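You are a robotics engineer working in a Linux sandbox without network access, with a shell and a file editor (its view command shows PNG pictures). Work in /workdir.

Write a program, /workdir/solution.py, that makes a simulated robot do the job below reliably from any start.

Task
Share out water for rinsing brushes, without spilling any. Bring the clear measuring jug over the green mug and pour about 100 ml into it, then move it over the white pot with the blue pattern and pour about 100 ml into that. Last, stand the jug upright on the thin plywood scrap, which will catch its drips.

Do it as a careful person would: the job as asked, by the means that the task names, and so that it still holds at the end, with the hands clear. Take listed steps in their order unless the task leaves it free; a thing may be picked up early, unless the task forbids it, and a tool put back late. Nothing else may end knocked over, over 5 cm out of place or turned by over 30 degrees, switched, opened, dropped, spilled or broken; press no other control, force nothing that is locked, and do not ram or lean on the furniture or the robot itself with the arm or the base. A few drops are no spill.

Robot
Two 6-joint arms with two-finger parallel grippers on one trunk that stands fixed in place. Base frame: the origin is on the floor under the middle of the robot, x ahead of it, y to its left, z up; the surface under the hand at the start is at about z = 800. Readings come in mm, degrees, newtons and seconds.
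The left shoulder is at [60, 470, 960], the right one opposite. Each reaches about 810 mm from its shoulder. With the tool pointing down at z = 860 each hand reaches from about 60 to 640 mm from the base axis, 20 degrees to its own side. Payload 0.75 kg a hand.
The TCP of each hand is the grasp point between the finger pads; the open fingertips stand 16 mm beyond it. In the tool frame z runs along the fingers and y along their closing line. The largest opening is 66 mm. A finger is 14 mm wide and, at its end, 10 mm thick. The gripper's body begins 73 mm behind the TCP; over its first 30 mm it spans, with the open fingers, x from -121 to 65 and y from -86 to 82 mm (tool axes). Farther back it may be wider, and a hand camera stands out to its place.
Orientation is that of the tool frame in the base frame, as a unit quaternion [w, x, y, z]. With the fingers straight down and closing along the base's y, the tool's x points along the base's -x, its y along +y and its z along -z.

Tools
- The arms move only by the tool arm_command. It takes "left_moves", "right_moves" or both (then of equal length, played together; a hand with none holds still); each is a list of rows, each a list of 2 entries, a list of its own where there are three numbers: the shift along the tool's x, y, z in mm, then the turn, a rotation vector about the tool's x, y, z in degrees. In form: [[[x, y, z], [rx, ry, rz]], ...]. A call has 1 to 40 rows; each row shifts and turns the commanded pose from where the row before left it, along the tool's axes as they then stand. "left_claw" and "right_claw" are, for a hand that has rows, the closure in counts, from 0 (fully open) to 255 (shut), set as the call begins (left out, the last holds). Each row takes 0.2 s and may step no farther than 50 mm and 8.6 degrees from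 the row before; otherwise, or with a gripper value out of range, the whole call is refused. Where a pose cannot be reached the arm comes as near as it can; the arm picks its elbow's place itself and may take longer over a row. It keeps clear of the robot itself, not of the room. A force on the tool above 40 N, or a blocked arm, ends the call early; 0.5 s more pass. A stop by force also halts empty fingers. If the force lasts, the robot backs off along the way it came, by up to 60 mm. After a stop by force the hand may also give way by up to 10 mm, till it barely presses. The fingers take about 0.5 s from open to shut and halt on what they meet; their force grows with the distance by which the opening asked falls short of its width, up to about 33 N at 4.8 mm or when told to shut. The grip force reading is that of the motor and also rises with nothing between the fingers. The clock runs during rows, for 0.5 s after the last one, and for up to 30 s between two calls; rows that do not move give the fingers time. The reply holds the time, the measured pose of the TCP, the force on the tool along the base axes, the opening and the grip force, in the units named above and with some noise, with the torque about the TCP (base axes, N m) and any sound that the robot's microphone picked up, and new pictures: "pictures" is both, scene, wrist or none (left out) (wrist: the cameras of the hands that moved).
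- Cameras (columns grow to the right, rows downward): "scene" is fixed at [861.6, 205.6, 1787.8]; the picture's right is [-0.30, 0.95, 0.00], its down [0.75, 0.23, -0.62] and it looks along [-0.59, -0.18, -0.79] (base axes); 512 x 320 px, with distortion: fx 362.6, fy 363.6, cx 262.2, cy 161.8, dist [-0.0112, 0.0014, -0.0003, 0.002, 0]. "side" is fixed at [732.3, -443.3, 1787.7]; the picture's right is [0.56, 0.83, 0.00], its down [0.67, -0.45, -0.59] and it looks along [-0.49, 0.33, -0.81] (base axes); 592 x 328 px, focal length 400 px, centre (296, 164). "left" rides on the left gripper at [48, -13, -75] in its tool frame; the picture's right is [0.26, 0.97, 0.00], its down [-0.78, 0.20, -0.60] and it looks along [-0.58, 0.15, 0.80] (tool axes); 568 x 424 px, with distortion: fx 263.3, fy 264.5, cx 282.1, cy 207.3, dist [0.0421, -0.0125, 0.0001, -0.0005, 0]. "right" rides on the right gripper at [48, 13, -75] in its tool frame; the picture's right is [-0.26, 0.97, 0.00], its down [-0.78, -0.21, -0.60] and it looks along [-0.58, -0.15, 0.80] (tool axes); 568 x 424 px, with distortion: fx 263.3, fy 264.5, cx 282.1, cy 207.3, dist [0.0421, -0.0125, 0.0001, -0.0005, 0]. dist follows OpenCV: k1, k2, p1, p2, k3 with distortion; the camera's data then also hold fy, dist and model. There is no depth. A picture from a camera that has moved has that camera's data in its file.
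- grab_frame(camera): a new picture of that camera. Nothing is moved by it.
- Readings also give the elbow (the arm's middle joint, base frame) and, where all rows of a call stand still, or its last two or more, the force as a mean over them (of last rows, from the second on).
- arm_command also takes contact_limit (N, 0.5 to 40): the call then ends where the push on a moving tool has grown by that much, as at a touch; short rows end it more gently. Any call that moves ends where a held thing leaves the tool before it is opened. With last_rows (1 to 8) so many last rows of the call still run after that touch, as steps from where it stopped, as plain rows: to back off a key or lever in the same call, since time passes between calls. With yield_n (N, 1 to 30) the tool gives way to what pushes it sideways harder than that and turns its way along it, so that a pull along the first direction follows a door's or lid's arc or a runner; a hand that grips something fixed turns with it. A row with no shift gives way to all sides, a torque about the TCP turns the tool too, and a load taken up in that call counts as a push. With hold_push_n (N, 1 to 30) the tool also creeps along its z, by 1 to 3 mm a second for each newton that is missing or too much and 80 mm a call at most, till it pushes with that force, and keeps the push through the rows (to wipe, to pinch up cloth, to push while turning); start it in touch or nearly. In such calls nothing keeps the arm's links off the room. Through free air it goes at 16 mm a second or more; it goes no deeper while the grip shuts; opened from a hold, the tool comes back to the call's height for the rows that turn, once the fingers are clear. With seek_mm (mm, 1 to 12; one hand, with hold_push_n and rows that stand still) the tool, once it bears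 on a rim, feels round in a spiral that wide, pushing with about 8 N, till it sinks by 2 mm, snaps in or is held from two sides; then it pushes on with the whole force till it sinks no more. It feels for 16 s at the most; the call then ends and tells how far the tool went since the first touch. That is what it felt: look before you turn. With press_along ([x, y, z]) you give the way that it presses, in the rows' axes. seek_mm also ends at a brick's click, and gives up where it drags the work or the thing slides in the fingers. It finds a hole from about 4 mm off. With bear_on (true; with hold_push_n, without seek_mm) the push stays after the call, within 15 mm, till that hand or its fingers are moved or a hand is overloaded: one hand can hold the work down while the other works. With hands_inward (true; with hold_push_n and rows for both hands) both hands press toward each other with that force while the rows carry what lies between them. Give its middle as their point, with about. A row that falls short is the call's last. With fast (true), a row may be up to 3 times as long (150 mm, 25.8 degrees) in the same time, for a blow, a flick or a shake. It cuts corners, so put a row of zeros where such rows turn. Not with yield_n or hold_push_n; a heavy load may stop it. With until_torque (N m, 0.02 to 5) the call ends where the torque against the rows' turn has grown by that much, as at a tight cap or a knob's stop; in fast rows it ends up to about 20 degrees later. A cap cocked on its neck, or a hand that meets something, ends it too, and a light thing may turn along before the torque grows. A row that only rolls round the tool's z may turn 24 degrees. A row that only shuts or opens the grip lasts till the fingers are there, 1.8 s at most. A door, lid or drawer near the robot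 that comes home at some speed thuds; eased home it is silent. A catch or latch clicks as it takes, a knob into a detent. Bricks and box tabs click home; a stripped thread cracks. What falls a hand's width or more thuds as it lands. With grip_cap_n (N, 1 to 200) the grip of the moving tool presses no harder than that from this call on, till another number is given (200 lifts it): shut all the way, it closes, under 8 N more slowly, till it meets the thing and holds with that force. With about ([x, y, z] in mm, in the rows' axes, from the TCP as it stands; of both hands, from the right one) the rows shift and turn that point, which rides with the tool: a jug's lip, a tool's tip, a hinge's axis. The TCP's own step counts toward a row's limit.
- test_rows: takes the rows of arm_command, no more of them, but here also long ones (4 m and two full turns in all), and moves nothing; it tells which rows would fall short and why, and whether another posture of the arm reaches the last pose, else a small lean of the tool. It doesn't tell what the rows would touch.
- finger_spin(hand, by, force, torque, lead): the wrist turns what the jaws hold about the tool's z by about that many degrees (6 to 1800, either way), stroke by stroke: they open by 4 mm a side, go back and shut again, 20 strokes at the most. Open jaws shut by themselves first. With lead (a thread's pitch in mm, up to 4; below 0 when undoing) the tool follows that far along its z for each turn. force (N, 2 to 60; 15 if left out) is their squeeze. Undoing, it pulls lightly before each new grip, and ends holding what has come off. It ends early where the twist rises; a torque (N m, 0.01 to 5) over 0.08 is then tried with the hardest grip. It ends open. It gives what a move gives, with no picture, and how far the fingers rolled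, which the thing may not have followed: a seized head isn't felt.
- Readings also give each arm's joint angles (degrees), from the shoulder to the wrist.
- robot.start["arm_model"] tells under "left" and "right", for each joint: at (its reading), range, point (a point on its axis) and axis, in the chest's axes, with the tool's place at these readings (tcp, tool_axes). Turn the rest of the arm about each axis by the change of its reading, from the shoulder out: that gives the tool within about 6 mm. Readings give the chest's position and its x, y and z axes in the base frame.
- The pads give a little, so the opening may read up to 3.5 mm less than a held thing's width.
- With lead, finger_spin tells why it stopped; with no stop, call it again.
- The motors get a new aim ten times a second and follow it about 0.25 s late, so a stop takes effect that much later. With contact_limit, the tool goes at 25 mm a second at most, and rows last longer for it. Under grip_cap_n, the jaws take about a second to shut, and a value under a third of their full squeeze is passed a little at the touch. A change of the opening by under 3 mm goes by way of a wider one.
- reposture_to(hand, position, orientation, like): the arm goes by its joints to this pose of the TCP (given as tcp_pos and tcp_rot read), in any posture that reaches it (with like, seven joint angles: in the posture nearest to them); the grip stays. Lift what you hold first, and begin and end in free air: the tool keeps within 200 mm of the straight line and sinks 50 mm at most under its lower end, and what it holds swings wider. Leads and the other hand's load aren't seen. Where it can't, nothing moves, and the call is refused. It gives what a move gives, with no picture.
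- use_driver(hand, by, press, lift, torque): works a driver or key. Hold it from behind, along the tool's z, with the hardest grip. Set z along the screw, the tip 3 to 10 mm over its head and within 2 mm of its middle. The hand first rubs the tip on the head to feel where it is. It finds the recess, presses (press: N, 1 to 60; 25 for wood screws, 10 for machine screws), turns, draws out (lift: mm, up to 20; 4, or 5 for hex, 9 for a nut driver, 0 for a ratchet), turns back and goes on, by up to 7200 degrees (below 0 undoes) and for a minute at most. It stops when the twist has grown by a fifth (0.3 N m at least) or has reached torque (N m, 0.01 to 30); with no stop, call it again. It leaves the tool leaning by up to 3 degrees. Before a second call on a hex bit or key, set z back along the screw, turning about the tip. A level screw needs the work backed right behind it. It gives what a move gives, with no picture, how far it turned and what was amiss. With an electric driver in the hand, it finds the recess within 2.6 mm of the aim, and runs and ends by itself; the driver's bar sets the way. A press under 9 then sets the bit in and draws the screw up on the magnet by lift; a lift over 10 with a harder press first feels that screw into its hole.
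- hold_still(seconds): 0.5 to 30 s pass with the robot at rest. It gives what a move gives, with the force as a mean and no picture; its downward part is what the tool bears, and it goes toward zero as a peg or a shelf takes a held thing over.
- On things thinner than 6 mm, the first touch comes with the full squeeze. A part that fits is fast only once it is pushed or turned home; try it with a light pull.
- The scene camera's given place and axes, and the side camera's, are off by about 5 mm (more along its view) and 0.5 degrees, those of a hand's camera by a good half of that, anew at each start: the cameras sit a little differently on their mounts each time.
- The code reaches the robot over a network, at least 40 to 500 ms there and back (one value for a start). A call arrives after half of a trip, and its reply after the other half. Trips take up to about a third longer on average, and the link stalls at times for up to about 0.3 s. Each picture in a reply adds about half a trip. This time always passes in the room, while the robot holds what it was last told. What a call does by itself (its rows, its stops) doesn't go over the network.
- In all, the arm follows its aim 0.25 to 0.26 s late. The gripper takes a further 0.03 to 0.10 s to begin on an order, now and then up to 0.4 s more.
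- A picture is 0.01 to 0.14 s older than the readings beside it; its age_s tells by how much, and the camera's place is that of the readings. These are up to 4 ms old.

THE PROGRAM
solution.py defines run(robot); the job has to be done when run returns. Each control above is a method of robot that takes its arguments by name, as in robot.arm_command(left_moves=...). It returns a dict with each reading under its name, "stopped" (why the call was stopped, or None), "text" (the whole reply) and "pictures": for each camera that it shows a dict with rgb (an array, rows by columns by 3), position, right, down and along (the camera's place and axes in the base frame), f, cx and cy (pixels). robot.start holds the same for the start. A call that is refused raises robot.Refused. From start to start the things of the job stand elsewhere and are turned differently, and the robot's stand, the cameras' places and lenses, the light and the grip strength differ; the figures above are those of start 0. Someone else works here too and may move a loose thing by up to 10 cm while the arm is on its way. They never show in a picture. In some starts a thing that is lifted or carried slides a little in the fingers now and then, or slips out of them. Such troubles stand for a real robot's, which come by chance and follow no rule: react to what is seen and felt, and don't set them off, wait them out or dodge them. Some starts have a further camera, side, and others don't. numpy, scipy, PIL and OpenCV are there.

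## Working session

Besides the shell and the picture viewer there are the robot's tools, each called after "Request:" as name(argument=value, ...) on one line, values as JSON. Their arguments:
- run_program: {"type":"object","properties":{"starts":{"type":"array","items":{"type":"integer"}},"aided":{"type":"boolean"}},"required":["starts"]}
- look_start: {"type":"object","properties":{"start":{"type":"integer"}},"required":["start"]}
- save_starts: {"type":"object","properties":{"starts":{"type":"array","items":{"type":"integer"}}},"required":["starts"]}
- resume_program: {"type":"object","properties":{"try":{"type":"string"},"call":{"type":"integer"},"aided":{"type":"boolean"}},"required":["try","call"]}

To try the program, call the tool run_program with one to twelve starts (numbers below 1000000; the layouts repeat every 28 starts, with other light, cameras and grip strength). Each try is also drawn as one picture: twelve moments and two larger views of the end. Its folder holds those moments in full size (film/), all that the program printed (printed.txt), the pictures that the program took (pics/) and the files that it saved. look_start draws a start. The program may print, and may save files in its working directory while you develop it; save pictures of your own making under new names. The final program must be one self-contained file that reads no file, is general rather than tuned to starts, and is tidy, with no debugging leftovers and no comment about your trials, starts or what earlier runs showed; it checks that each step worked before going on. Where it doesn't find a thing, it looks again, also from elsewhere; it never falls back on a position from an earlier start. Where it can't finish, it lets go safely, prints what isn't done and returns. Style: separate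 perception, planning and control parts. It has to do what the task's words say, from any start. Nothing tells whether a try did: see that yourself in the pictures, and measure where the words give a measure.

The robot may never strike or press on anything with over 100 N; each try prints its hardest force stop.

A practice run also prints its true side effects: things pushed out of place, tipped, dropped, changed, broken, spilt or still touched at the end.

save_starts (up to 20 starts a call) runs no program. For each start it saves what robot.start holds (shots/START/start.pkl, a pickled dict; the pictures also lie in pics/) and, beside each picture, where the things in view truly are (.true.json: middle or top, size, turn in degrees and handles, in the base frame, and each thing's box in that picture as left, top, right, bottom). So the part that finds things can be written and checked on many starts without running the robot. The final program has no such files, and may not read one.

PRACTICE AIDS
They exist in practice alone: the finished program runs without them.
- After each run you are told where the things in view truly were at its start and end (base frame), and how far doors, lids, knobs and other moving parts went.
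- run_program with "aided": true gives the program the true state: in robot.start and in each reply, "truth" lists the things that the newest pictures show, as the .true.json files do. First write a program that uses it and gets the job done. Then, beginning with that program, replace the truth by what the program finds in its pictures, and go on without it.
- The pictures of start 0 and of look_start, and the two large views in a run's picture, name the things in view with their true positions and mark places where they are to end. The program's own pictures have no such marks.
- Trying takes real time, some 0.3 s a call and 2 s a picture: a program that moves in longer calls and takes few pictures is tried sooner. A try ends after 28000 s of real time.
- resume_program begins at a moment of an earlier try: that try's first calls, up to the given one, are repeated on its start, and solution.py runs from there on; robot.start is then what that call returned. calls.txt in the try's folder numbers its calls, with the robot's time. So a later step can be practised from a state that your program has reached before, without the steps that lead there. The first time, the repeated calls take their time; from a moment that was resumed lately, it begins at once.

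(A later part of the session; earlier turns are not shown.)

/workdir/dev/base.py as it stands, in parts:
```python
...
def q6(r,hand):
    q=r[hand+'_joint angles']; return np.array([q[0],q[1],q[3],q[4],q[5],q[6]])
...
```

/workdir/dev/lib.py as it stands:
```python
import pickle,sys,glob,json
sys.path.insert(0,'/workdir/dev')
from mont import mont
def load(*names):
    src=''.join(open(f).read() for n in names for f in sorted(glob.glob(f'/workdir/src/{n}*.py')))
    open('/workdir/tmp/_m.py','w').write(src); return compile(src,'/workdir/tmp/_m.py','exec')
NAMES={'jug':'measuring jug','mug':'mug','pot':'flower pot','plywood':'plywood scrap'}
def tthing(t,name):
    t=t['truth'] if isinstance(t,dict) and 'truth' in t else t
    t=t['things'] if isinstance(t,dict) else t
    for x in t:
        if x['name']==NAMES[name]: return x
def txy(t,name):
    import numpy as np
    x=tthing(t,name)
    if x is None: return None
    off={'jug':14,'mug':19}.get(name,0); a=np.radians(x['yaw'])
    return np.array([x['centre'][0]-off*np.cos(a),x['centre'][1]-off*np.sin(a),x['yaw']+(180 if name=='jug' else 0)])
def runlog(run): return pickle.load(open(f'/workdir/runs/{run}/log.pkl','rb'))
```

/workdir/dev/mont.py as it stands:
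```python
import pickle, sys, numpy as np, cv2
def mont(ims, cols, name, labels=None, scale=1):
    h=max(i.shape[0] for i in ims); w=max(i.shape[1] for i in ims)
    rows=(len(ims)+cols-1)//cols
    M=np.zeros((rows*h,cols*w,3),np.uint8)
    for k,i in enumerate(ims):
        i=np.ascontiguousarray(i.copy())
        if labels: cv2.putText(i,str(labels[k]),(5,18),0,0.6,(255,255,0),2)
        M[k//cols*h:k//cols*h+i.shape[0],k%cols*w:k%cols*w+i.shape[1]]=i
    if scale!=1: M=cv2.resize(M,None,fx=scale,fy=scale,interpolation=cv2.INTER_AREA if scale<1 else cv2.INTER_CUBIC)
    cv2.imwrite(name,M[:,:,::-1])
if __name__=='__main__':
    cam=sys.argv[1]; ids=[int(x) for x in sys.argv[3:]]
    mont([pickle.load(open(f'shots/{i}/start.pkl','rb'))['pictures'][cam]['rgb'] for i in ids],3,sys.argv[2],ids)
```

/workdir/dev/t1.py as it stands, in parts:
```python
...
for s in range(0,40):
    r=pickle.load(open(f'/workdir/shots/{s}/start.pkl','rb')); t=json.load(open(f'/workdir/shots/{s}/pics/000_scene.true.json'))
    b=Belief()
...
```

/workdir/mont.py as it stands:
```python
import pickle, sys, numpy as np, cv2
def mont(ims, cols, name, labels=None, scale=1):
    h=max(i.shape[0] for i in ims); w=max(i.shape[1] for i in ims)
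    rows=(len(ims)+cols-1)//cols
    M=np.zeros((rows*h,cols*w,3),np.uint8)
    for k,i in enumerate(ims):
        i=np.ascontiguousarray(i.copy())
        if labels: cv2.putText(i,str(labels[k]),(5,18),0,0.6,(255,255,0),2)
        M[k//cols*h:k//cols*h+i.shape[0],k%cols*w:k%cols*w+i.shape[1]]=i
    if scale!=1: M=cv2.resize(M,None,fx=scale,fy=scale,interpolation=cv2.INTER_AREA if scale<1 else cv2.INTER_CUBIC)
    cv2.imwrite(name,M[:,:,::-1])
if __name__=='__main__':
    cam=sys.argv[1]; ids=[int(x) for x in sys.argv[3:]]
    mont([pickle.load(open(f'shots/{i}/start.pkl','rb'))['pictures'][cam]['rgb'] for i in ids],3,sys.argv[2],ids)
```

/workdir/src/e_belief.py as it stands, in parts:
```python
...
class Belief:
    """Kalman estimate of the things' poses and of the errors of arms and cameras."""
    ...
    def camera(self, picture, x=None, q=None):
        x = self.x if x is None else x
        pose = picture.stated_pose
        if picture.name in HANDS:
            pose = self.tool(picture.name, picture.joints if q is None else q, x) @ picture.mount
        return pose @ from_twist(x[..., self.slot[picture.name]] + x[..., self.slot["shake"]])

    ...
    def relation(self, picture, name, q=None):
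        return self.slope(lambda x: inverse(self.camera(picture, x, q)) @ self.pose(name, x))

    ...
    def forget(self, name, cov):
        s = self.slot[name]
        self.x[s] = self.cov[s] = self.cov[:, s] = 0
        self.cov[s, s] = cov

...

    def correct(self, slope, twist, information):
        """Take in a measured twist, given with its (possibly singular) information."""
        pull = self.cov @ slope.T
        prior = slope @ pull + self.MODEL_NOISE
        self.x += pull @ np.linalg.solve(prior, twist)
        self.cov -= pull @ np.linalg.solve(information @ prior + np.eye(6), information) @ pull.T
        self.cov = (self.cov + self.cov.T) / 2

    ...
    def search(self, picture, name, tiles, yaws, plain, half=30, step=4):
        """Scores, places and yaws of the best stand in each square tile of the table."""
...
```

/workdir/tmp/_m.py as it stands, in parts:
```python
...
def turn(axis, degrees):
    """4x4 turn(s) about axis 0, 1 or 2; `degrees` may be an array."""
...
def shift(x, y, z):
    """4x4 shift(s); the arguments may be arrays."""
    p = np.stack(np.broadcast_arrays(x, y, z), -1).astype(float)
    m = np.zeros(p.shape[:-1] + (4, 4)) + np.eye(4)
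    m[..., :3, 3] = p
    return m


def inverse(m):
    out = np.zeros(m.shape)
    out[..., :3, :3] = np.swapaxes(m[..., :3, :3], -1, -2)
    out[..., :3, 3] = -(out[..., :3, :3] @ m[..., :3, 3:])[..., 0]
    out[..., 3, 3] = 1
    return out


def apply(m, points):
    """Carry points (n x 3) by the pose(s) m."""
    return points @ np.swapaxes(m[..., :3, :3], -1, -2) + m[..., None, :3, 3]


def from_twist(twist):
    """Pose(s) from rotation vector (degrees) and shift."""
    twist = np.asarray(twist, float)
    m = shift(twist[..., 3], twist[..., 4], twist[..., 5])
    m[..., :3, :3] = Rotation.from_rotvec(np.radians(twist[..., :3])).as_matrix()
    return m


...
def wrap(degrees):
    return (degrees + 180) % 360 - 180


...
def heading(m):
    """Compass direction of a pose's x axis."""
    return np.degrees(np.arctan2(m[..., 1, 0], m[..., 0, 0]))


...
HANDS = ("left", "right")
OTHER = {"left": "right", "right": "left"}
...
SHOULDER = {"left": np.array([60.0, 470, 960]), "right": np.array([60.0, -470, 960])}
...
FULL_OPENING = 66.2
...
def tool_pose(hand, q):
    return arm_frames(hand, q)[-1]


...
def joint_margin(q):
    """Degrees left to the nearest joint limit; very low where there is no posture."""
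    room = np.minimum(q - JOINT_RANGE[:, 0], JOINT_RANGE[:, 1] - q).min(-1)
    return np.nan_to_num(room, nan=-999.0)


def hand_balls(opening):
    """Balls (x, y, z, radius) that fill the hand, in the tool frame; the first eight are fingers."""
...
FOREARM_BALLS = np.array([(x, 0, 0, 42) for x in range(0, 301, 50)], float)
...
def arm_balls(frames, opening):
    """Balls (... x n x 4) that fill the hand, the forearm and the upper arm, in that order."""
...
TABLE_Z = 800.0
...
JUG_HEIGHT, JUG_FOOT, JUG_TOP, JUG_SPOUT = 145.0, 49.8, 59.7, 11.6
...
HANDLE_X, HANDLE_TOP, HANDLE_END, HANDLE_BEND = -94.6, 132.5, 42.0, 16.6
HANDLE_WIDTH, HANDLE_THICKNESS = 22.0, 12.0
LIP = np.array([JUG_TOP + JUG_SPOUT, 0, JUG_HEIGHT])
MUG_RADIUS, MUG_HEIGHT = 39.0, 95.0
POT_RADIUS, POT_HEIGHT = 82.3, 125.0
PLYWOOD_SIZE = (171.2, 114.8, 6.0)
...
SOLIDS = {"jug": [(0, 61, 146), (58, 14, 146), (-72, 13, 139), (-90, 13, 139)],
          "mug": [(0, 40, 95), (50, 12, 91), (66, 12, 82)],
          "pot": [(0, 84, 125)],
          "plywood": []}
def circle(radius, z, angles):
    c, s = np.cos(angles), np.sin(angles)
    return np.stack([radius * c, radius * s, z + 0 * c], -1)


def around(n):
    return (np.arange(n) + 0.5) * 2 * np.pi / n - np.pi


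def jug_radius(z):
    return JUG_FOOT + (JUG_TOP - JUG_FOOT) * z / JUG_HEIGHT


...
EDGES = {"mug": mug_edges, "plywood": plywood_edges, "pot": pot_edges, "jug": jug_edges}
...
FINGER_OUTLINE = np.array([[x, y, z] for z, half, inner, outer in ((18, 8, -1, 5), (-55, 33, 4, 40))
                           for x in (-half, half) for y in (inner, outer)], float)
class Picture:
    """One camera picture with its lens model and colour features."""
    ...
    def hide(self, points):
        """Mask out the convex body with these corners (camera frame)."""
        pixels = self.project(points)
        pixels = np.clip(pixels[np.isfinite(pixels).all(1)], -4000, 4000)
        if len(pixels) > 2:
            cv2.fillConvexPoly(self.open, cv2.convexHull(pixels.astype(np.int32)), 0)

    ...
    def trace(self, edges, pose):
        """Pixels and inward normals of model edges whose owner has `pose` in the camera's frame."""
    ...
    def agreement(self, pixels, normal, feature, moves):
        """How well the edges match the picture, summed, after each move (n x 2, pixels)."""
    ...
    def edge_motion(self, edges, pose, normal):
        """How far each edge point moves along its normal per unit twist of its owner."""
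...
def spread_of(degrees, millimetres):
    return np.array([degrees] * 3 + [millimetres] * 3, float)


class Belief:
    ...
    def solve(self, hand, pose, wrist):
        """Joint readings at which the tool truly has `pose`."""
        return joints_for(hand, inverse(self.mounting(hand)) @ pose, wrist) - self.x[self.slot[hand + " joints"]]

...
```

View /workdir/tmp/a.png

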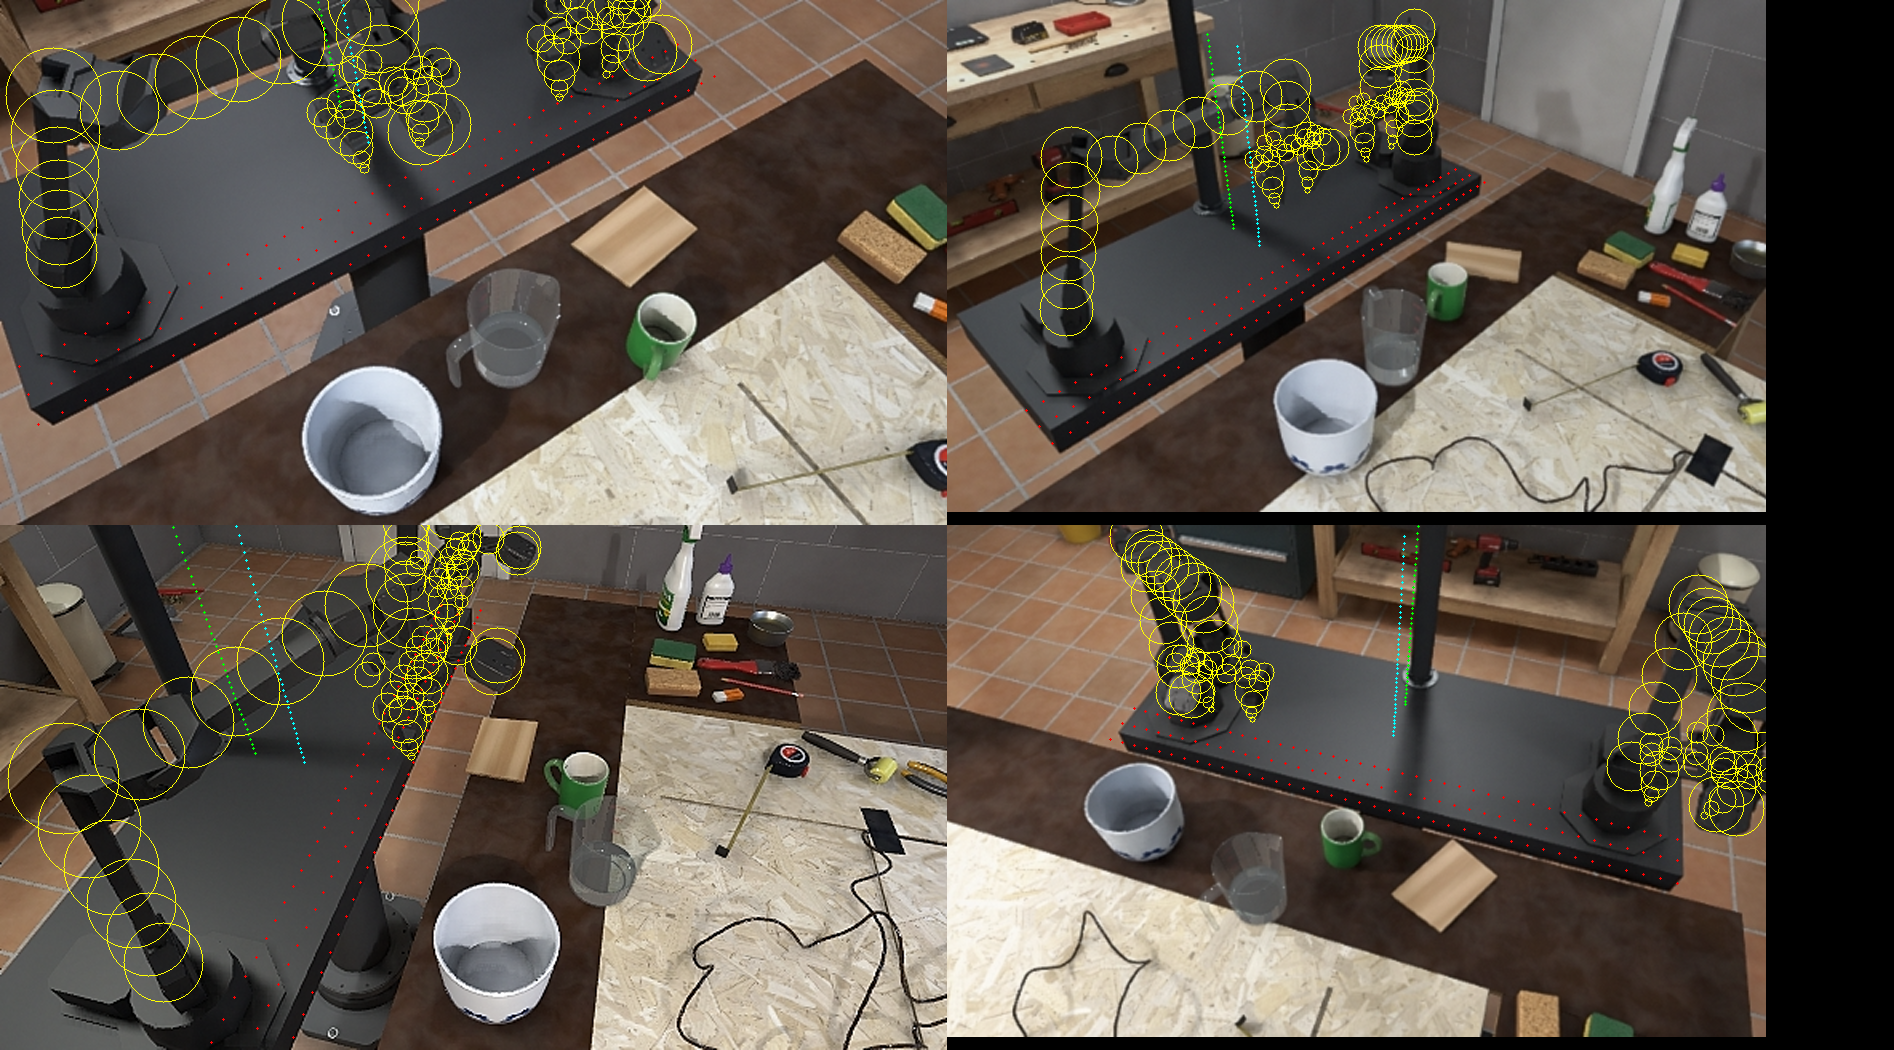

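```bash
cd /workdir/src; cat > f_eyes.py <<'E'


class Eyes:
    """Turns pictures into updates of the belief."""

    ENOUGH = 18             # edge points that must be in view to judge a thing
    GOOD, FAIR = 0.75, 0.5  # shares of them that match: beyond doubt, and still usable

    def __init__(self, belief):
        self.belief = belief
        self.samples = {}       # the latest picture of each camera
        self.missing = set()    # things that were in view but not where believed

    def picture(self, name, data, tool=None):
        """A Picture; for a hand's camera, `tool` is the read pose of that hand."""
        picture = Picture(name, data)
        if name in HANDS:
            picture.joints = self.belief.joints[name]
            picture.mount = inverse(tool_pose(name, picture.joints)) @ picture.stated_pose
            for side in (-1, 1):
                finger = (FINGER_OUTLINE + [0, self.belief.opening[name] / 2, 0]) * [1, side, 1]
                picture.hide(apply(inverse(picture.stated_pose) @ tool, finger))
        self.samples[name] = picture
        return picture

    def map_brightness(self, picture):
        """Remember where the table is bright: the clear jug hardly shows there."""
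        red = cv2.GaussianBlur(picture.rgb[..., 1].astype(np.float32), (0, 0), 2)
        bright = np.clip((red / np.percentile(red, 97) - 0.35) / 0.3, 0, 1).astype(np.float32)
        self.belief.overview = picture, self.belief.camera(picture), bright

    def candidates(self, name, pictures, tiles):
        """Likely stands (x, y, yaw) of a thing anywhere on these tiles, best first."""
        b = self.belief
        taken = [(b.pose(other)[:2, 3], SOLIDS[other][0][1]) for other in ("mug", "pot")
                 if other != name and other in b.anchor]
        yaws = range(0, 180, 10) if name == "plywood" else [0]
        found = []
        for picture in pictures:
            hits = b.search(picture, name, tiles, yaws, plain=True)
            hits = [h for h in hits if all(math.dist(h[1:3], xy) > r + 35 for xy, r in taken)]
            found.append(np.array(hits[:150]).reshape(-1, 4))
        stands = []
        for hit in np.vstack(found):
            near = [f[np.linalg.norm(f[:, 1:3] - hit[1:3], axis=1) < 25, 0] for f in found]
            stands.append((sum(n.max(initial=0) for n in near) + 0.01 * hit[0], *hit[1:]))
        distinct = []
        for stand in sorted(stands, reverse=True):
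            if all(math.dist(stand[1:3], other[:2]) > 50 for other in distinct):
                distinct.append(stand[1:])
        return distinct[:4]

    def adopt(self, name, stand, place_sd):
        """Believe in a stand that `candidates` gave."""
        self.belief.stand(name, *stand, place_sd, 5)
        if name in ("jug", "mug"):
            self.belief.unturned.add(name)

    def observe(self, picture, names=tuple(EDGES)):
        """Update the belief from a picture. Returns the Fit of each thing that was seen."""
        b = self.belief
        b.forget("shake", np.diag(b.PRIORS["shake"] ** 2))
        seen = {}
        for name in [n for n in names if n in b.anchor]:
            fit, slope = b.fit(picture, name)
            if fit.expected < self.ENOUGH:
                continue
            if fit.share < self.GOOD and not (name == "jug" and b.holder):
                fit, slope = self._find_moved(picture, name, fit) or (fit, slope)
            if fit.share >= self.FAIR and name in b.unturned:
                fit, slope = self._find_turn(picture, name, fit) or (fit, slope)
            if fit.share >= self.FAIR:
                b.correct(slope, fit.twist, fit.information)
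                seen[name] = fit
                self.missing.discard(name)
            elif fit.expected > 2.5 * self.ENOUGH:
                self.missing.add(name)
        b.x[b.slot["shake"]] = 0
        return seen

    def _find_moved(self, picture, name, old):
        """Adopt a stand nearby if the thing matches it clearly better than the believed one."""
        b = self.belief
        here, saved = b.pose(name)[:2, 3], b.snapshot()
        tiles = [here + d for d in itertools.product(range(-120, 121, 60), repeat=2)]
        for stand in self.candidates(name, [picture], tiles)[:2]:
            self.adopt(name, stand, 10)
            fit, slope = b.fit(picture, name)
            if fit.share > max(0.6, old.share + 0.2) and fit.matched > max(30, 1.25 * old.matched):
                return fit, slope
            b.restore(saved)
        return None

    def _find_turn(self, picture, name, plain):
        """Find which way the handle points, where the picture leaves no doubt."""
        b = self.belief
        pose = b.relation(picture, name)[0] @ from_twist(plain.twist)
        world, blockers = b.pose(name) @ from_twist(plain.twist), b.blockers(picture, name)
        if name == "jug" and np.linalg.norm(pose[:3, 3]) / picture.focal[0] > 2.2:
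            return None
        b.unturned.discard(name)
        yaws = np.arange(0, 360, 3)
        moves = np.array([[0, 0], [1, 0], [-1, 0], [0, 1], [0, -1]])
        scores = []
        for yaw in yaws:
            view = b.view(picture, name, pose @ turn(2, yaw), world @ turn(2, yaw), blockers)
            out = np.hypot(*view.edges[:, :2].T) > SOLIDS[name][0][1]
            scores.append(picture.agreement(view.pixels[out], view.normal[out], view.edges[out, 9], moves).max())
        scores = np.array(scores)
        best = yaws[scores.argmax()]
        if scores.max() < 2 + 1.5 * scores[np.abs(wrap(yaws - best)) > 25].max():
            b.unturned.add(name)
            return None
        b.spin(name, best, 3)
        return b.fit(picture, name)

    def water_level(self, picture, low, high):
        """Height of the water on the jug's axis between low and high, or None if unclear."""
        b = self.belief
        world = b.pose("jug")
        pose = inverse(b.camera(picture)) @ world
        return None
E
python - <<'E'
s=open('/workdir/src/e_belief.py').read()
s=s.replace('''    def correct(self''','''    def spin(self, name, degrees, yaw_sd):
        """Believe that a thing is turned about its axis by that much more."""
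        s = self.slot[name]
        change = np.eye(len(self.x))
        change[s, s] = np.kron(np.eye(2), turn(2, -degrees)[:3, :3])
        self.anchor[name] = self.anchor[name] @ turn(2, degrees)
        self.x, self.cov = change @ self.x, change @ self.cov @ change.T
        self.cov[s.start + 2, s.start + 2] += yaw_sd ** 2

    def snapshot(self):
        return self.x.copy(), self.cov.copy(), dict(self.anchor), set(self.unturned)

    def restore(self, saved):
        self.x, self.cov, self.anchor, self.unturned = (part.copy() for part in saved)

    def correct(self''')
open('/workdir/src/e_belief.py','w').write(s)
E
cd ../dev; cat > t3.py <<'E'
from lib import *
exec(load('a','b','c','d_','e_','f_'))
import base,time
np.set_printoptions(suppress=True,linewidth=200,precision=1)
TILES=[(x,y) for x in range(240,661,60) for y in range(-620,450,60)]
def note(b,r):
    for h in HANDS:
        if h+'_tcp_pos' in r: b.joints[h]=base.q6(r,h); b.opening[h]=r[h+'_grip_width']
def err(b,t):
    return ' '.join(f"{n[:3]} {np.r_[b.pose(n)[:2,3]-txy(t,n)[:2], (wrap(heading(b.pose(n))-txy(t,n)[2]) if n!='plywood' else wrap(2*(heading(b.pose(n))-txy(t,n)[2]))/2) if n not in b.unturned and n!='pot' else np.nan].round(0)}" for n in EDGES)
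if __name__=='__main__':
  for run in sys.argv[1:]:
    log=runlog(run); b=Belief(); e=Eyes(b); note(b,log[2][2]); t=log[0][2]
    P=[e.picture('scene',log[2][2]['pictures']['scene']),e.picture('side',log[3][2]['pictures']['side'])]; e.map_brightness(P[0])
    for n in EDGES: e.adopt(n,e.candidates(n,P,TILES)[0],20)
    for p in P: print(p.name,{n:(round(f.share,2),round(f.expected)) for n,f in e.observe(p).items()},err(b,t))
    note(b,t)
    for h in HANDS: print(h,{n:(round(f.share,2),round(f.expected)) for n,f in e.observe(e.picture(h,t['pictures'][h],base.pose(t,h))).items()},err(b,t),e.missing)
    S={n:[] for n in EDGES}
    for k,(tag,cmd,r) in enumerate(log[4:]):
        note(b,r)
        if tag=='cal' and r['pictures']:
            h=list(r['pictures'])[0]; t0=time.time(); a=dict(b.anchor); seen=e.observe(e.picture(h,r['pictures'][h],base.pose(r,h)))
            for n,f in seen.items(): S[n].append(f.share)
            ch=[n for n in a if a[n] is not b.anchor[n] and not np.allclose(a[n],b.anchor[n])]
            if e.missing or ch: print(k+4,h,'missing',e.missing,'changed',ch,{n:(round(f.share,2),round(f.expected)) for n,f in seen.items()},round(time.time()-t0,1)); e.missing.clear()
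    print(err(b,t)); print({n:(len(v),np.quantile(v,[0,.1,.5,1]).round(2).tolist()) for n,v in S.items()})
    for h in HANDS: print(h,b.x[b.slot[h+' joints']],b.x[b.slot[h+' base']],b.x[b.slot[h]])
E
time python t3.py 009_start21 009_start3
```

```text
scene {'mug': (0.89, 95), 'plywood': (0.86, 70), 'pot': (0.96, 94), 'jug': (0.98, 85)} mug [ 3.  0. -0.] ply [ 4. -1.  1.] pot [ 4.  3. nan] jug [ 4.  2. nan]
side {'mug': (0.95, 82), 'plywood': (0.7, 70), 'pot': (0.83, 93), 'jug': (0.93, 85)} mug [ 2. -1.  0.] ply [ 2. -5.  1.] pot [ 2. -2. nan] jug [ 3. -1. nan]
left {'mug': (0.66, 86), 'plywood': (0.86, 70), 'jug': (0.87, 47)} mug [-1. -3. -0.] ply [-0. -6.  1.] pot [-0. -3. nan] jug [ 1. -2.  2.] set()
right {'pot': (0.93, 75), 'jug': (0.9, 81)} mug [-0. -5. -0.] ply [ 0. -7.  1.] pot [ 0. -5. nan] jug [ 1. -4.  0.] set()
47 left missing {'pot'} changed [] {'mug': (0.66, 73), 'plywood': (0.71, 28), 'jug': (0.69, 72)} 2.8
mug [ 2. -3. -0.] ply [ 3. -6.  1.] pot [ 1. -5. nan] jug [ 2. -3. -0.]
{'mug': (41, [0.6, 0.61, 0.78, 0.92]), 'plywood': (36, [0.52, 0.76, 0.86, 1.0]), 'pot': (30, [0.51, 0.65, 0.82, 1.0]), 'jug': (44, [0.56, 0.72, 0.83, 1.0])}
left [-0.8 -0.4  0.   3.8 -1.6  3.2] [ 0.1  0.6  0.1 -0.2  1.1  2.9] [ 0.3 -0.  -0.1  1.6  6.9 -0.4]
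right [ 1.4 -0.1  0.1 -5.5  0.1 -1.9] [-0.3  0.1  0.1  1.1  1.9 -0.1] [-0.1  0.3  0.1  3.2  1.4  1.4]
scene {'mug': (0.84, 92), 'plywood': (0.9, 70), 'pot': (0.9, 94), 'jug': (0.7, 69)} mug [15.  8. -1.] ply [12.  7.  1.] pot [12. 11. nan] jug [11.  8. nan]
side {'mug': (0.91, 98), 'plywood': (0.93, 70), 'pot': (0.82, 93), 'jug': (0.7, 61)} mug [11.  2. -1.] ply [8. 1. 0.] pot [ 8.  2. nan] jug [ 8.  2. nan]
left {'mug': (0.93, 82), 'plywood': (0.88, 52)} mug [10.  1. -1.] ply [ 7. -0.  0.] pot [ 7.  1. nan] jug [ 7.  1. nan] set()
right {'mug': (0.94, 67), 'pot': (0.68, 57), 'jug': (0.69, 33)} mug [ 8. -0. -1.] ply [ 6. -2.  0.] pot [ 6. -1. nan] jug [ 6. -1. nan] set()
6 right missing set() changed ['plywood'] {'mug': (0.8, 41), 'plywood': (0.78, 49)} 2.1
45 left missing {'pot'} changed [] {'mug': (0.92, 87), 'plywood': (0.76, 25), 'jug': (0.68, 53)} 1.5
52 left missing {'pot'} changed [] {'mug': (0.88, 67), 'plywood': (0.91, 23), 'jug': (0.71, 41)} 1.7
55 left missing {'pot'} changed [] {'mug': (0.88, 85), 'jug': (0.64, 52)} 2.1
58 left missing {'pot'} changed [] {'jug': (0.55, 39)} 1.8
59 left missing {'pot'} changed [] {'mug': (0.86, 80), 'jug': (0.63, 50)} 1.7
61 left missing set() changed ['jug'] {'mug': (0.79, 95), 'plywood': (0.76, 25), 'jug': (0.62, 42)} 0.8
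62 left missing {'jug'} changed [] {'mug': (0.82, 93), 'pot': (0.55, 94)} 1.5
mug [ 7.  0. -1.] ply [ 5. -1.  0.] pot [ 5. -2. nan] jug [ 5. -1. 57.]
{'mug': (44, [0.67, 0.75, 0.88, 1.0]), 'plywood': (28, [0.58, 0.69, 0.79, 1.0]), 'pot': (29, [0.51, 0.55, 0.66, 1.0]), 'jug': (44, [0.55, 0.62, 0.69, 0.9])}
left [-0.2 -0.4 -0.1  1.2 -1.1  2.8] [0.1 0.5 0.  4.1 0.4 1.7] [ 0.3  0.1  0.   2.5  1.2 -1.4]
right [ 0.4 -0.2  0.3 -2.1 -1.3  1.8] [-0.2  0.1  0.   1.   3.2 -0. ] [ 0.1 -0.1 -0.  -0.   0.6 -3.4]
real	2m40.231s
user	2m39.243s
sys	0m0.716s
```

```bash
cd /workdir/src; cat > g_planning.py <<'E'


# =============================================================================
# Planning
# =============================================================================

WRISTS = (-1, 1)
APPROACH, CARRY_HEIGHT = 55.0, 160.0
STAND_EDGE, STAND_TOP = 170.0, 835.0      # the robot's own base plate
RIMS = {"mug": (MUG_RADIUS, MUG_HEIGHT), "pot": (POT_RADIUS, POT_HEIGHT)}
JUG_BALLS = np.column_stack([
    np.vstack([circle(jug_radius(z), z, around(14) + np.pi / 14) for z in (0, 35, 70, 100, 125, 145)]
              + [[LIP, (64, 0, 130), (HANDLE_X - 6, 0, 42), (HANDLE_X - 6, 0, 90)]]),
    np.ones(88)])


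def rest_posture():
    return np.array([0.0, -35, 95, 0, 100, 0])


@dataclass
class Grasp:
    """A way to hold the jug by its handle."""
    tool: np.ndarray        # pose of the tool in the jug's frame
    opening: float          # of the fingers on the way in
    width: float            # between them once they hold
    droop: float            # degrees by which the jug then hangs forward
    pours: bool             # firm enough to pour with

    @property
    def hanging(self):
        """Expected pose of the carried jug in the tool frame."""
        pivot = shift(*self.tool[:3, 3])
        return inverse(self.tool) @ pivot @ turn(1, self.droop) @ inverse(pivot)


def side_grasp(side, height=88, pitch=12, skew=0, deep=1):
    """One finger goes through the handle, so that the jug cannot slide out."""
    tool = shift(HANDLE_X, 0, height) @ turn(2, side * (90 - skew)) @ turn(1, 90 + pitch) @ shift(0, 0, deep)
    return Grasp(tool, 30, HANDLE_THICKNESS, 3, True)


def top_grasp(roll):
    """From above: needs little room, and serves to move the upright jug."""
    return Grasp(shift(HANDLE_X, 0, 108) @ turn(1, 178) @ turn(2, roll), 50, HANDLE_WIDTH, 1, False)


GRASPS = [side_grasp(-1), side_grasp(1), top_grasp(0), top_grasp(180)]


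@dataclass
class Leg:
    """One spell of carrying: pick the jug up, pour into `targets`, stand it at `stand`."""
    hand: str
    grasp: Grasp
    targets: list
    stand: np.ndarray
    last: bool


def ball_gap(first, second):
    """Least distance between two sets of balls; `first` may have leading axes."""
    distance = np.linalg.norm(first[..., :, None, :3] - second[..., None, :, :3], axis=-1)
    return (distance - first[..., :, None, 3] - second[..., None, :, 3]).min((-1, -2))


def solid_gap(balls, solids):
    """Least distance from balls to upright cylinders (x, y, radius, top)."""
    beside = np.hypot(balls[..., None, 0] - solids[:, 0], balls[..., None, 1] - solids[:, 1]) - solids[:, 2]
    above = balls[..., None, 2] - solids[:, 3]
    distance = np.hypot(np.maximum(beside, 0), np.maximum(above, 0)) + np.minimum(np.maximum(beside, above), 0)
    return (distance - balls[..., None, 3]).min((-1, -2))


def joint_line(start, end, step=4.0):
    return np.linspace(start, end, 2 + int(np.abs(end - start).max() / step))


def shortfall(value, ample, least):
    """0 where `value` is ample, rising to 1 at the least allowed, and infinite below."""
    value = np.nan_to_num(value, nan=-999.0)
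    return np.where(value < least, np.inf, np.clip((ample - value) / (ample - least), 0, 1) ** 2)


class Planner:
    """Chooses postures and paths from the belief. It moves nothing."""

    def __init__(self, belief):
        self.belief = belief
        self.random = np.random.default_rng(1)

    # --- clearance -------------------------------------------------------------

    def solids(self, skip=()):
        b = self.belief
        rows = [(*SHOULDER[hand][:2], 85, 930) for hand in HANDS]
        for name in b.anchor:
            if name in skip or (name == "jug" and b.holder):
                continue
            pose = b.pose(name)
            for x, radius, height in SOLIDS[name]:
                if name in b.unturned:
                    x, radius = 0, abs(x) + radius
                rows.append((*apply(pose, np.array([[x, 0, 0]]))[0, :2], radius, TABLE_Z + height))
        return np.array(rows)

    def floor(self, balls):
        """Height to stay above: away from the job's things, tall clutter may stand."""
        things = np.array([self.belief.pose(name)[:2, 3] for name in self.belief.anchor] or [[400, 0]])
        away = np.linalg.norm(balls[..., None, :2] - things, axis=-1).min(-1)
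        clutter = np.clip(2 * np.minimum(away - 290, balls[..., 0] - 400), 0, 290)
        return np.where(balls[..., 0] - balls[..., 3] < STAND_EDGE, STAND_TOP, TABLE_Z + 15 + clutter)

    def gap(self, hand, q, opening, grip=None, skip=(), alone=False):
        """Clearance of the arm at postures q, and of the jug if held with `grip`."""
        b = self.belief
        frames = b.frames(hand, q)
        balls = arm_balls(frames, opening)
        forearm = len(hand_balls(0))
        upper_arm = forearm + len(FOREARM_BALLS)
        moving = balls[..., :upper_arm, :]
        gaps = [(moving[..., 2] - moving[..., 3] - self.floor(moving)).min(-1),
                solid_gap(moving, self.solids(skip)),
                ball_gap(balls[..., :forearm - 2, :], balls[..., upper_arm:, :]),
                ball_gap(balls[..., 8:forearm - 2, :], balls[..., forearm:upper_arm - 1, :]) + 18]
        if grip is not None:
            jug = apply(frames[-1] @ grip, JUG_BALLS[:, :3])
            jug = np.concatenate([jug, np.ones(jug.shape[:-1] + (1,))], -1)
            gaps += [solid_gap(jug, self.solids([*skip, "jug"])), ball_gap(jug[..., ::2, :], balls[..., forearm:, :])]
            balls = np.concatenate([balls, jug[..., ::2, :]], -2)
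        if not alone:
            other = b.balls(OTHER[hand])
            if b.holder == OTHER[hand]:
                other = np.vstack([other, np.column_stack([apply(b.pose("jug"), JUG_BALLS[::3, :3]),
                                                           np.full(len(JUG_BALLS[::3]), 15)])])
            gaps.append(ball_gap(balls, other) - 25)
        return np.nan_to_num(np.min(gaps, 0), nan=-999.0)

    @staticmethod
    def strain(q):
        """Cost of postures near a joint limit or with the elbow almost straight."""
        return shortfall(joint_margin(q), 20, 4) + shortfall(q[..., 2], 50, 27)

    def chain_cost(self, hand, q, gap):
        """Cost of going through the postures along the last but one axis of q."""
        with np.errstate(invalid="ignore"):
            jump = np.abs(np.diff(q, axis=-2)).max((-1, -2))
        return self.strain(q).max(-1) + shortfall(gap, 35, 11) + shortfall(-jump, -20, -45)

    # --- picking up and standing -------------------------------------------------

    def stand_postures(self, hand, grasp, stands, wrist):
        """Postures from above the handle, in to it, and up with the jug, for each stand."""
        tool = stands[..., None, :, :] @ grasp.tool
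        up = shift(0, 0, np.linspace(0, CARRY_HEIGHT, 4))
        way_in = up[::-1] @ tool @ shift(0, 0, -APPROACH)
        return self.belief.solve(hand, np.concatenate([way_in, up @ tool], -3), wrist)

    def stand_cost(self, hand, grasp, stands, wrist):
        """Cost of picking the jug up from, or standing it at, each stand."""
        q = self.stand_postures(hand, grasp, stands, wrist)
        cost = self.chain_cost(hand, q, 99)
        ok = np.isfinite(cost)
        if ok.any():
            empty = self.gap(hand, q[ok][:, :5], grasp.opening, skip=["jug"], alone=True).min(-1)
            cost[ok] += shortfall(empty, 35, 8) + 0.3 * shortfall(-np.abs(q[ok][:, 4, 3]), -100, -170)
        return cost

    # --- pouring -------------------------------------------------------------------

    def pour_poses(self, target, bearing, tilts):
        """Poses of the jug as it tips toward `bearing`, its lip over the target."""
        radius, height = RIMS[target]
        tilts = np.asarray(tilts, float)
        drop = JUG_HEIGHT * np.cos(np.radians(tilts)) * np.clip((58 - tilts) / 30, 0, 1)
        back = radius * 0.2 + 50 * np.clip((40 - tilts) / 40, 0, 1)
        lip = shift(-back, 0, height + 26 + np.maximum(drop, 0)) @ turn(1, tilts) @ shift(*-LIP)
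        return shift(*self.belief.pose(target)[:3, 3]) @ turn(2, np.asarray(bearing)[..., None]) @ lip

    def pour_options(self, hand, grip, target):
        """Feasible (cost, bearing, wrist) of pouring into the target, best first."""
        bearings, options = np.arange(0, 360, 10), []
        tools = self.pour_poses(target, bearings, np.arange(0, 81, 8)) @ inverse(grip)
        for wrist in WRISTS:
            q = self.belief.solve(hand, tools, wrist)
            ok = np.isfinite(self.chain_cost(hand, q, 99))
            if ok.any():
                q = q[ok]
                gap = self.gap(hand, q, HANDLE_THICKNESS, grip, alone=True).min(-1)
                cost = (self.chain_cost(hand, q, gap + 8) + shortfall(np.abs(q[:, -5:, 4]).min(-1), 30, 8)
                        + 0.3 * shortfall(-np.abs(q[:, 0, 3]), -100, -170))
                options += [(c, a, wrist) for c, a in zip(cost, bearings[ok]) if np.isfinite(c)]
        return sorted(options)

    # --- the order of legs -------------------------------------------------------------

    def free_spots(self, known):
        """Places between the things, where the table is known to be flat and free."""
        b = self.belief
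        corners = [b.pose(name)[:2, 3] for name in ("mug", "pot", "plywood")] + list(known)
        hull = cv2.convexHull(np.array(corners, np.float32))
        board = inverse(b.pose("plywood"))
        spots = []
        for x, y in itertools.product(range(240, 640, 30), range(-400, 300, 45)):
            off_board = np.abs(apply(board, np.array([[x, y, 0]]))[0, :2]) - np.array(PLYWOOD_SIZE[:2]) / 2
            if cv2.pointPolygonTest(hull, (x, y), False) >= 0 and np.linalg.norm(np.maximum(off_board, 0)) > 70:
                spots.append((x, y))
        return np.array(spots + [tuple(p) for p in known])

    def stands_at(self, spots, z):
        """Stands at these spots in every turn, and the cost of how near they are to the things."""
        stands = (shift(spots[:, 0], spots[:, 1], z)[:, None] @ turn(2, np.arange(0, 360, 15))).reshape(-1, 4, 4)
        balls = np.concatenate([apply(stands, JUG_BALLS[:, :3]), np.ones((len(stands), len(JUG_BALLS), 1))], -1)
        cost = shortfall(solid_gap(balls, self.solids(["jug"])), 50, 8)
        return stands[np.isfinite(cost)], cost[np.isfinite(cost)]

    def final_stands(self):
        board = self.belief.pose("plywood")
        along = np.array([0, -18, 18])
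        spots = apply(board, np.stack([along, 0 * along, 0 * along], -1))
        stands, cost = self.stands_at(spots, TABLE_Z + PLYWOOD_SIZE[2])
        return stands, cost + 0.03 * np.linalg.norm(stands[:, :2, 3] - board[:2, 3], axis=1)

    def next_leg(self, targets, known_spots, held=None, avoid=()):
        """First leg of the cheapest way to serve the targets in order and end on the plywood.

        `held` is the (hand, grasp) that has the jug already; `avoid` lists those that failed here.
        """
        leg_cost = 2.0
        spots, spot_cost = self.stands_at(self.free_spots(known_spots), TABLE_Z)
        finals, final_cost = self.final_stands()
        ways = list(itertools.product(HANDS, GRASPS))

        def cost_at(stands):
            return np.array([np.min([self.stand_cost(hand, grasp, stands, w) for w in WRISTS], 0)
                             + (0 if grasp.pours else 1.5) for hand, grasp in ways])

        def pour_cost(hand, grasp, target):
            options = self.pour_options(hand, grasp.hanging, target) if grasp.pours else []
            return options[0][0] if options else np.inf

        at_spot, at_final = cost_at(spots) + spot_cost / 2, cost_at(finals) + final_cost
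        pours = np.array([[pour_cost(*way, t) for t in targets] for way in ways]).reshape(len(ways), -1)
        stages = len(targets) + 1
        from_spot = np.full((stages, len(spots)), np.inf)
        for _ in range(5):
            ending = at_spot[None] + from_spot[:, None]
            onward = ending.min(-1)
            onward[-1] = np.minimum(onward[-1], at_final.min(-1, initial=np.inf))
            carrying = np.array([[pours[:, k:j].sum(1) + onward[j] + (0 if j >= k else np.inf)
                                  for j in range(stages)] for k in range(stages)])
            from_spot = (leg_cost + at_spot[None] + carrying.min(1)[..., None]).min(1)

        def listed(pairs):
            return np.array([any(hand == h and grasp is g for h, g in pairs) for hand, grasp in ways])

        if held:
            first = np.where(listed([held]), 0, np.inf)
        else:
            first = cost_at(self.belief.pose("jug")[None])[:, 0] + np.where(listed(avoid), 3, 0)
        total = carrying[0] + first
        done, way = np.unravel_index(total.argmin(), total.shape)
        self.debug_total = total.min()
        if not np.isfinite(total[done, way]):
            return None
        last = done == len(targets) and at_final[way].min(initial=np.inf) <= onward[done, way]
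        stand = finals[at_final[way].argmin()] if last else spots[ending[done, way].argmin()]
        return Leg(*ways[way], targets[:done], stand, last)

    # --- paths ---------------------------------------------------------------------------

    def route(self, hand, goal, opening, tries=60):
        """Postures that take the empty hand to `goal` clear of everything, or None."""
        start = self.belief.joints[hand]
        ends = self.gap(hand, np.array([start, goal]), opening)

        def clear(path):
            gone = np.r_[0, np.abs(np.diff(path, axis=0)).max(1).cumsum()]
            need = np.minimum(30, np.minimum(ends[0] - 3 + gone, ends[1] - 3 + gone[-1] - gone))
            return (self.gap(hand, path, opening) >= need).all()

        def raised(q, amount):
            return q - amount * np.array([0, 1, 0.2, 0, 0, 0])

        middle = (start + goal) / 2
        detours = [[], [raised(middle, 12)], [raised(start, 15), raised(goal, 15)],
                   [raised(start, 30), raised(goal, 30)], [raised(start, 15), rest_posture(), raised(goal, 15)]]
        detours += [[raised(q, 15) + self.random.normal(size=6) * [20, 15, 15, 20, 20, 20] for q in (start, goal)]
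                    for _ in range(tries)]
        for vias in detours:
            if all(np.isfinite(self.strain(v)) for v in vias):
                points = [start, *vias, goal]
                pieces = [joint_line(a, c) for a, c in zip(points, points[1:])]
                if clear(np.vstack(pieces)):
                    return pieces
        return None

    def carry_route(self, hand, goal, start=None):
        """Postures that carry the jug upright to `goal` clear of everything, or None."""
        b = self.belief
        start = b.joints[hand] if start is None else start
        grip, opening = b.grip(), b.opening[hand]

        def attitude(q):
            jug = b.tool(hand, q) @ grip
            return np.concatenate([57.3 * jug[..., 2, :2], jug[..., 2:3, 3] / 6], -1)

        ends = self.gap(hand, np.array([start, goal]), opening, grip)
        for rise, bend in itertools.product((0, 50, 110), (0, 20, -20)):
            path = joint_line(start, goal, 3)
            hump = np.sin(np.linspace(0, np.pi, len(path)))[:, None]
            wanted = np.linspace(attitude(start), attitude(goal), len(path)) + hump * [0, 0, rise / 6]
            path = path + hump * [0, -bend, bend, 0, 0, 0]
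            for _ in range(14):
                now = attitude(path)
                slope = (attitude(path[:, None] + 0.1 * np.eye(6)) - now[:, None]) / 0.1
                step = np.linalg.solve(slope.transpose(0, 2, 1) @ slope + 0.05 * np.eye(3),
                                       (wanted - now)[..., None])
                path = path + np.clip(0.7 * (slope @ step)[..., 0], -10, 10)
            smooth = np.abs(np.diff(path, axis=0)).max() < 12 and np.abs(attitude(path) - wanted).max() < 4
            if (smooth and joint_margin(path).min() > 2 and path[:, 2].min() > 22
                    and self.gap(hand, path, opening, grip).min() >= min(20, ends.min() - 3)):
                return path
        return None

    # --- looking -----------------------------------------------------------------------------

    def viewpoints(self, picture, point, elevations, distances):
        """Clear postures from which a hand's camera sees `point` between or above the fingers."""
        hand = picture.name
        grid = np.array(list(itertools.product(range(0, 360, 20), elevations, distances, range(0, 360, 30))), float)
        grid[:, 0] += self.random.uniform(-10, 10, len(grid))
        cameras = (shift(*point) @ turn(2, grid[:, 0]) @ turn(1, 90 + grid[:, 1]) @ shift(0, 0, -grid[:, 2])
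                   @ turn(2, grid[:, 3]) @ turn(0, -13))
        tools = cameras @ inverse(picture.mount)
        q = np.vstack([self.belief.solve(hand, tools, wrist) for wrist in WRISTS])
        with np.errstate(invalid="ignore"):
            q = q[(self.strain(q) < 0.9) & (np.abs(q[:, 4]) > 12) & (np.abs(q[:, 3]) < 135)]
        q = self.random.permutation(q)[:260]
        return q[self.gap(hand, q, FULL_OPENING) > 30] if len(q) else q

    def best_views(self, picture, postures, names, goal):
        """The postures, ordered by how little doubt about `goal` a picture from there would leave."""
        b = self.belief
        slope = b.slope(goal)[1] * spread_of(0.7, 1)[:, None]
        saved, doubts = b.snapshot(), []
        blockers = {name: b.blockers(picture, name) for name in names}
        for q in postures:
            b.forget("shake", np.diag(b.PRIORS["shake"] ** 2))
            unseen = 0.0
            for name in names:
                pose, relation = b.relation(picture, name, q)
                view = b.view(picture, name, pose, b.pose(name), blockers[name])
                motion = picture.edge_motion(view.edges, pose, view.normal)
                b.correct(relation, np.zeros(6), motion.T @ (view.contrast[:, None] ** 2 * motion))
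                unseen += 2 * max(0.0, 1 - view.contrast.sum() / 90)
            travel = np.abs(q - b.joints[picture.name]).max() / 600
            doubts.append(math.sqrt(np.trace(slope @ b.cov @ slope.T)) + unseen + travel)
            b.restore(saved)
        return postures[np.argsort(doubts)]
E
cd ../dev; cat > t4.py <<'E'
from lib import *
exec(load('a','b','c','d_','e_','f_','g_'))
import time
np.set_printoptions(suppress=True,linewidth=200,precision=1)
for s in range(28):
    t=json.load(open(f'/workdir/shots/{s}/pics/000_scene.true.json')); b=Belief(); pl=Planner(b)
    for h in HANDS: b.joints[h]=rest_posture(); b.opening[h]=66
    for n in EDGES: b.stand(n,*txy(t,n),1,1)
    targets=['mug','pot']; known=[b.pose('jug')[:2,3]]; out=[]; t0=time.time()
    for k in range(5):
        leg=pl.next_leg(targets,known)
        if leg is None: out.append('NONE'); break
        out.append(f"{leg.hand[0].upper()}{[g is leg.grasp for g in GRASPS].index(True)}{leg.targets}({pl.debug_total:.1f})->{'END' if leg.last else (leg.stand[:2,3].round().tolist(),round(heading(leg.stand)))}")
        if leg.last: break
        targets=targets[len(leg.targets):]; b.stand('jug',*leg.stand[:2,3],heading(leg.stand),1,1)
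    print(s,' '.join(out).replace("'",""),round(time.time()-t0))
E
python t4.py
```

```text
0 NONE 1
1 R1[mug, pot](1.2)->END 1
2 R1[mug, pot](1.5)->END 1
3 NONE 0
4 R1[mug, pot](5.4)->([465.0, -65.0], -75) L1[](1.0)->END 1
5 NONE 1
6 R0[mug, pot](1.8)->END 1
7 R1[mug, pot](4.1)->([348.0, -81.0], 15) L0[](0.3)->END 1
8 L0[mug](3.7)->([390.0, -40.0], 0) R1[pot](1.2)->END 2
9 L0[mug](4.3)->([360.0, -85.0], 0) R1[pot](1.8)->END 1
10 NONE 1
11 R1[mug, pot](1.7)->END 1
12 R0[mug, pot](1.3)->END 1
13 NONE 1
14 R1[mug, pot](1.5)->END 1
15 R1[mug, pot](3.7)->([427.0, -85.0], 15) L0[](0.3)->END 1
16 R1[mug, pot](1.6)->END 1
17 R1[mug, pot](1.4)->END 1
18 R0[mug, pot](1.3)->END 1
19 R0[mug, pot](1.7)->END 1
20 R1[mug, pot](2.0)->END 1
21 R0[mug, pot](2.5)->END 1
22 R0[](8.0)->([446.0, -11.0], 60) L0[mug](5.3)->([420.0, 95.0], -15) R1[pot](2.8)->END 2
23 NONE 0
24 R0[mug, pot](4.0)->([420.0, -40.0], 60) L0[](0.3)->END 1
25 R0[mug, pot](1.6)->END 1
26 R1[mug, pot](1.3)->END 1
27 R1[mug, pot](1.2)->END 1
```

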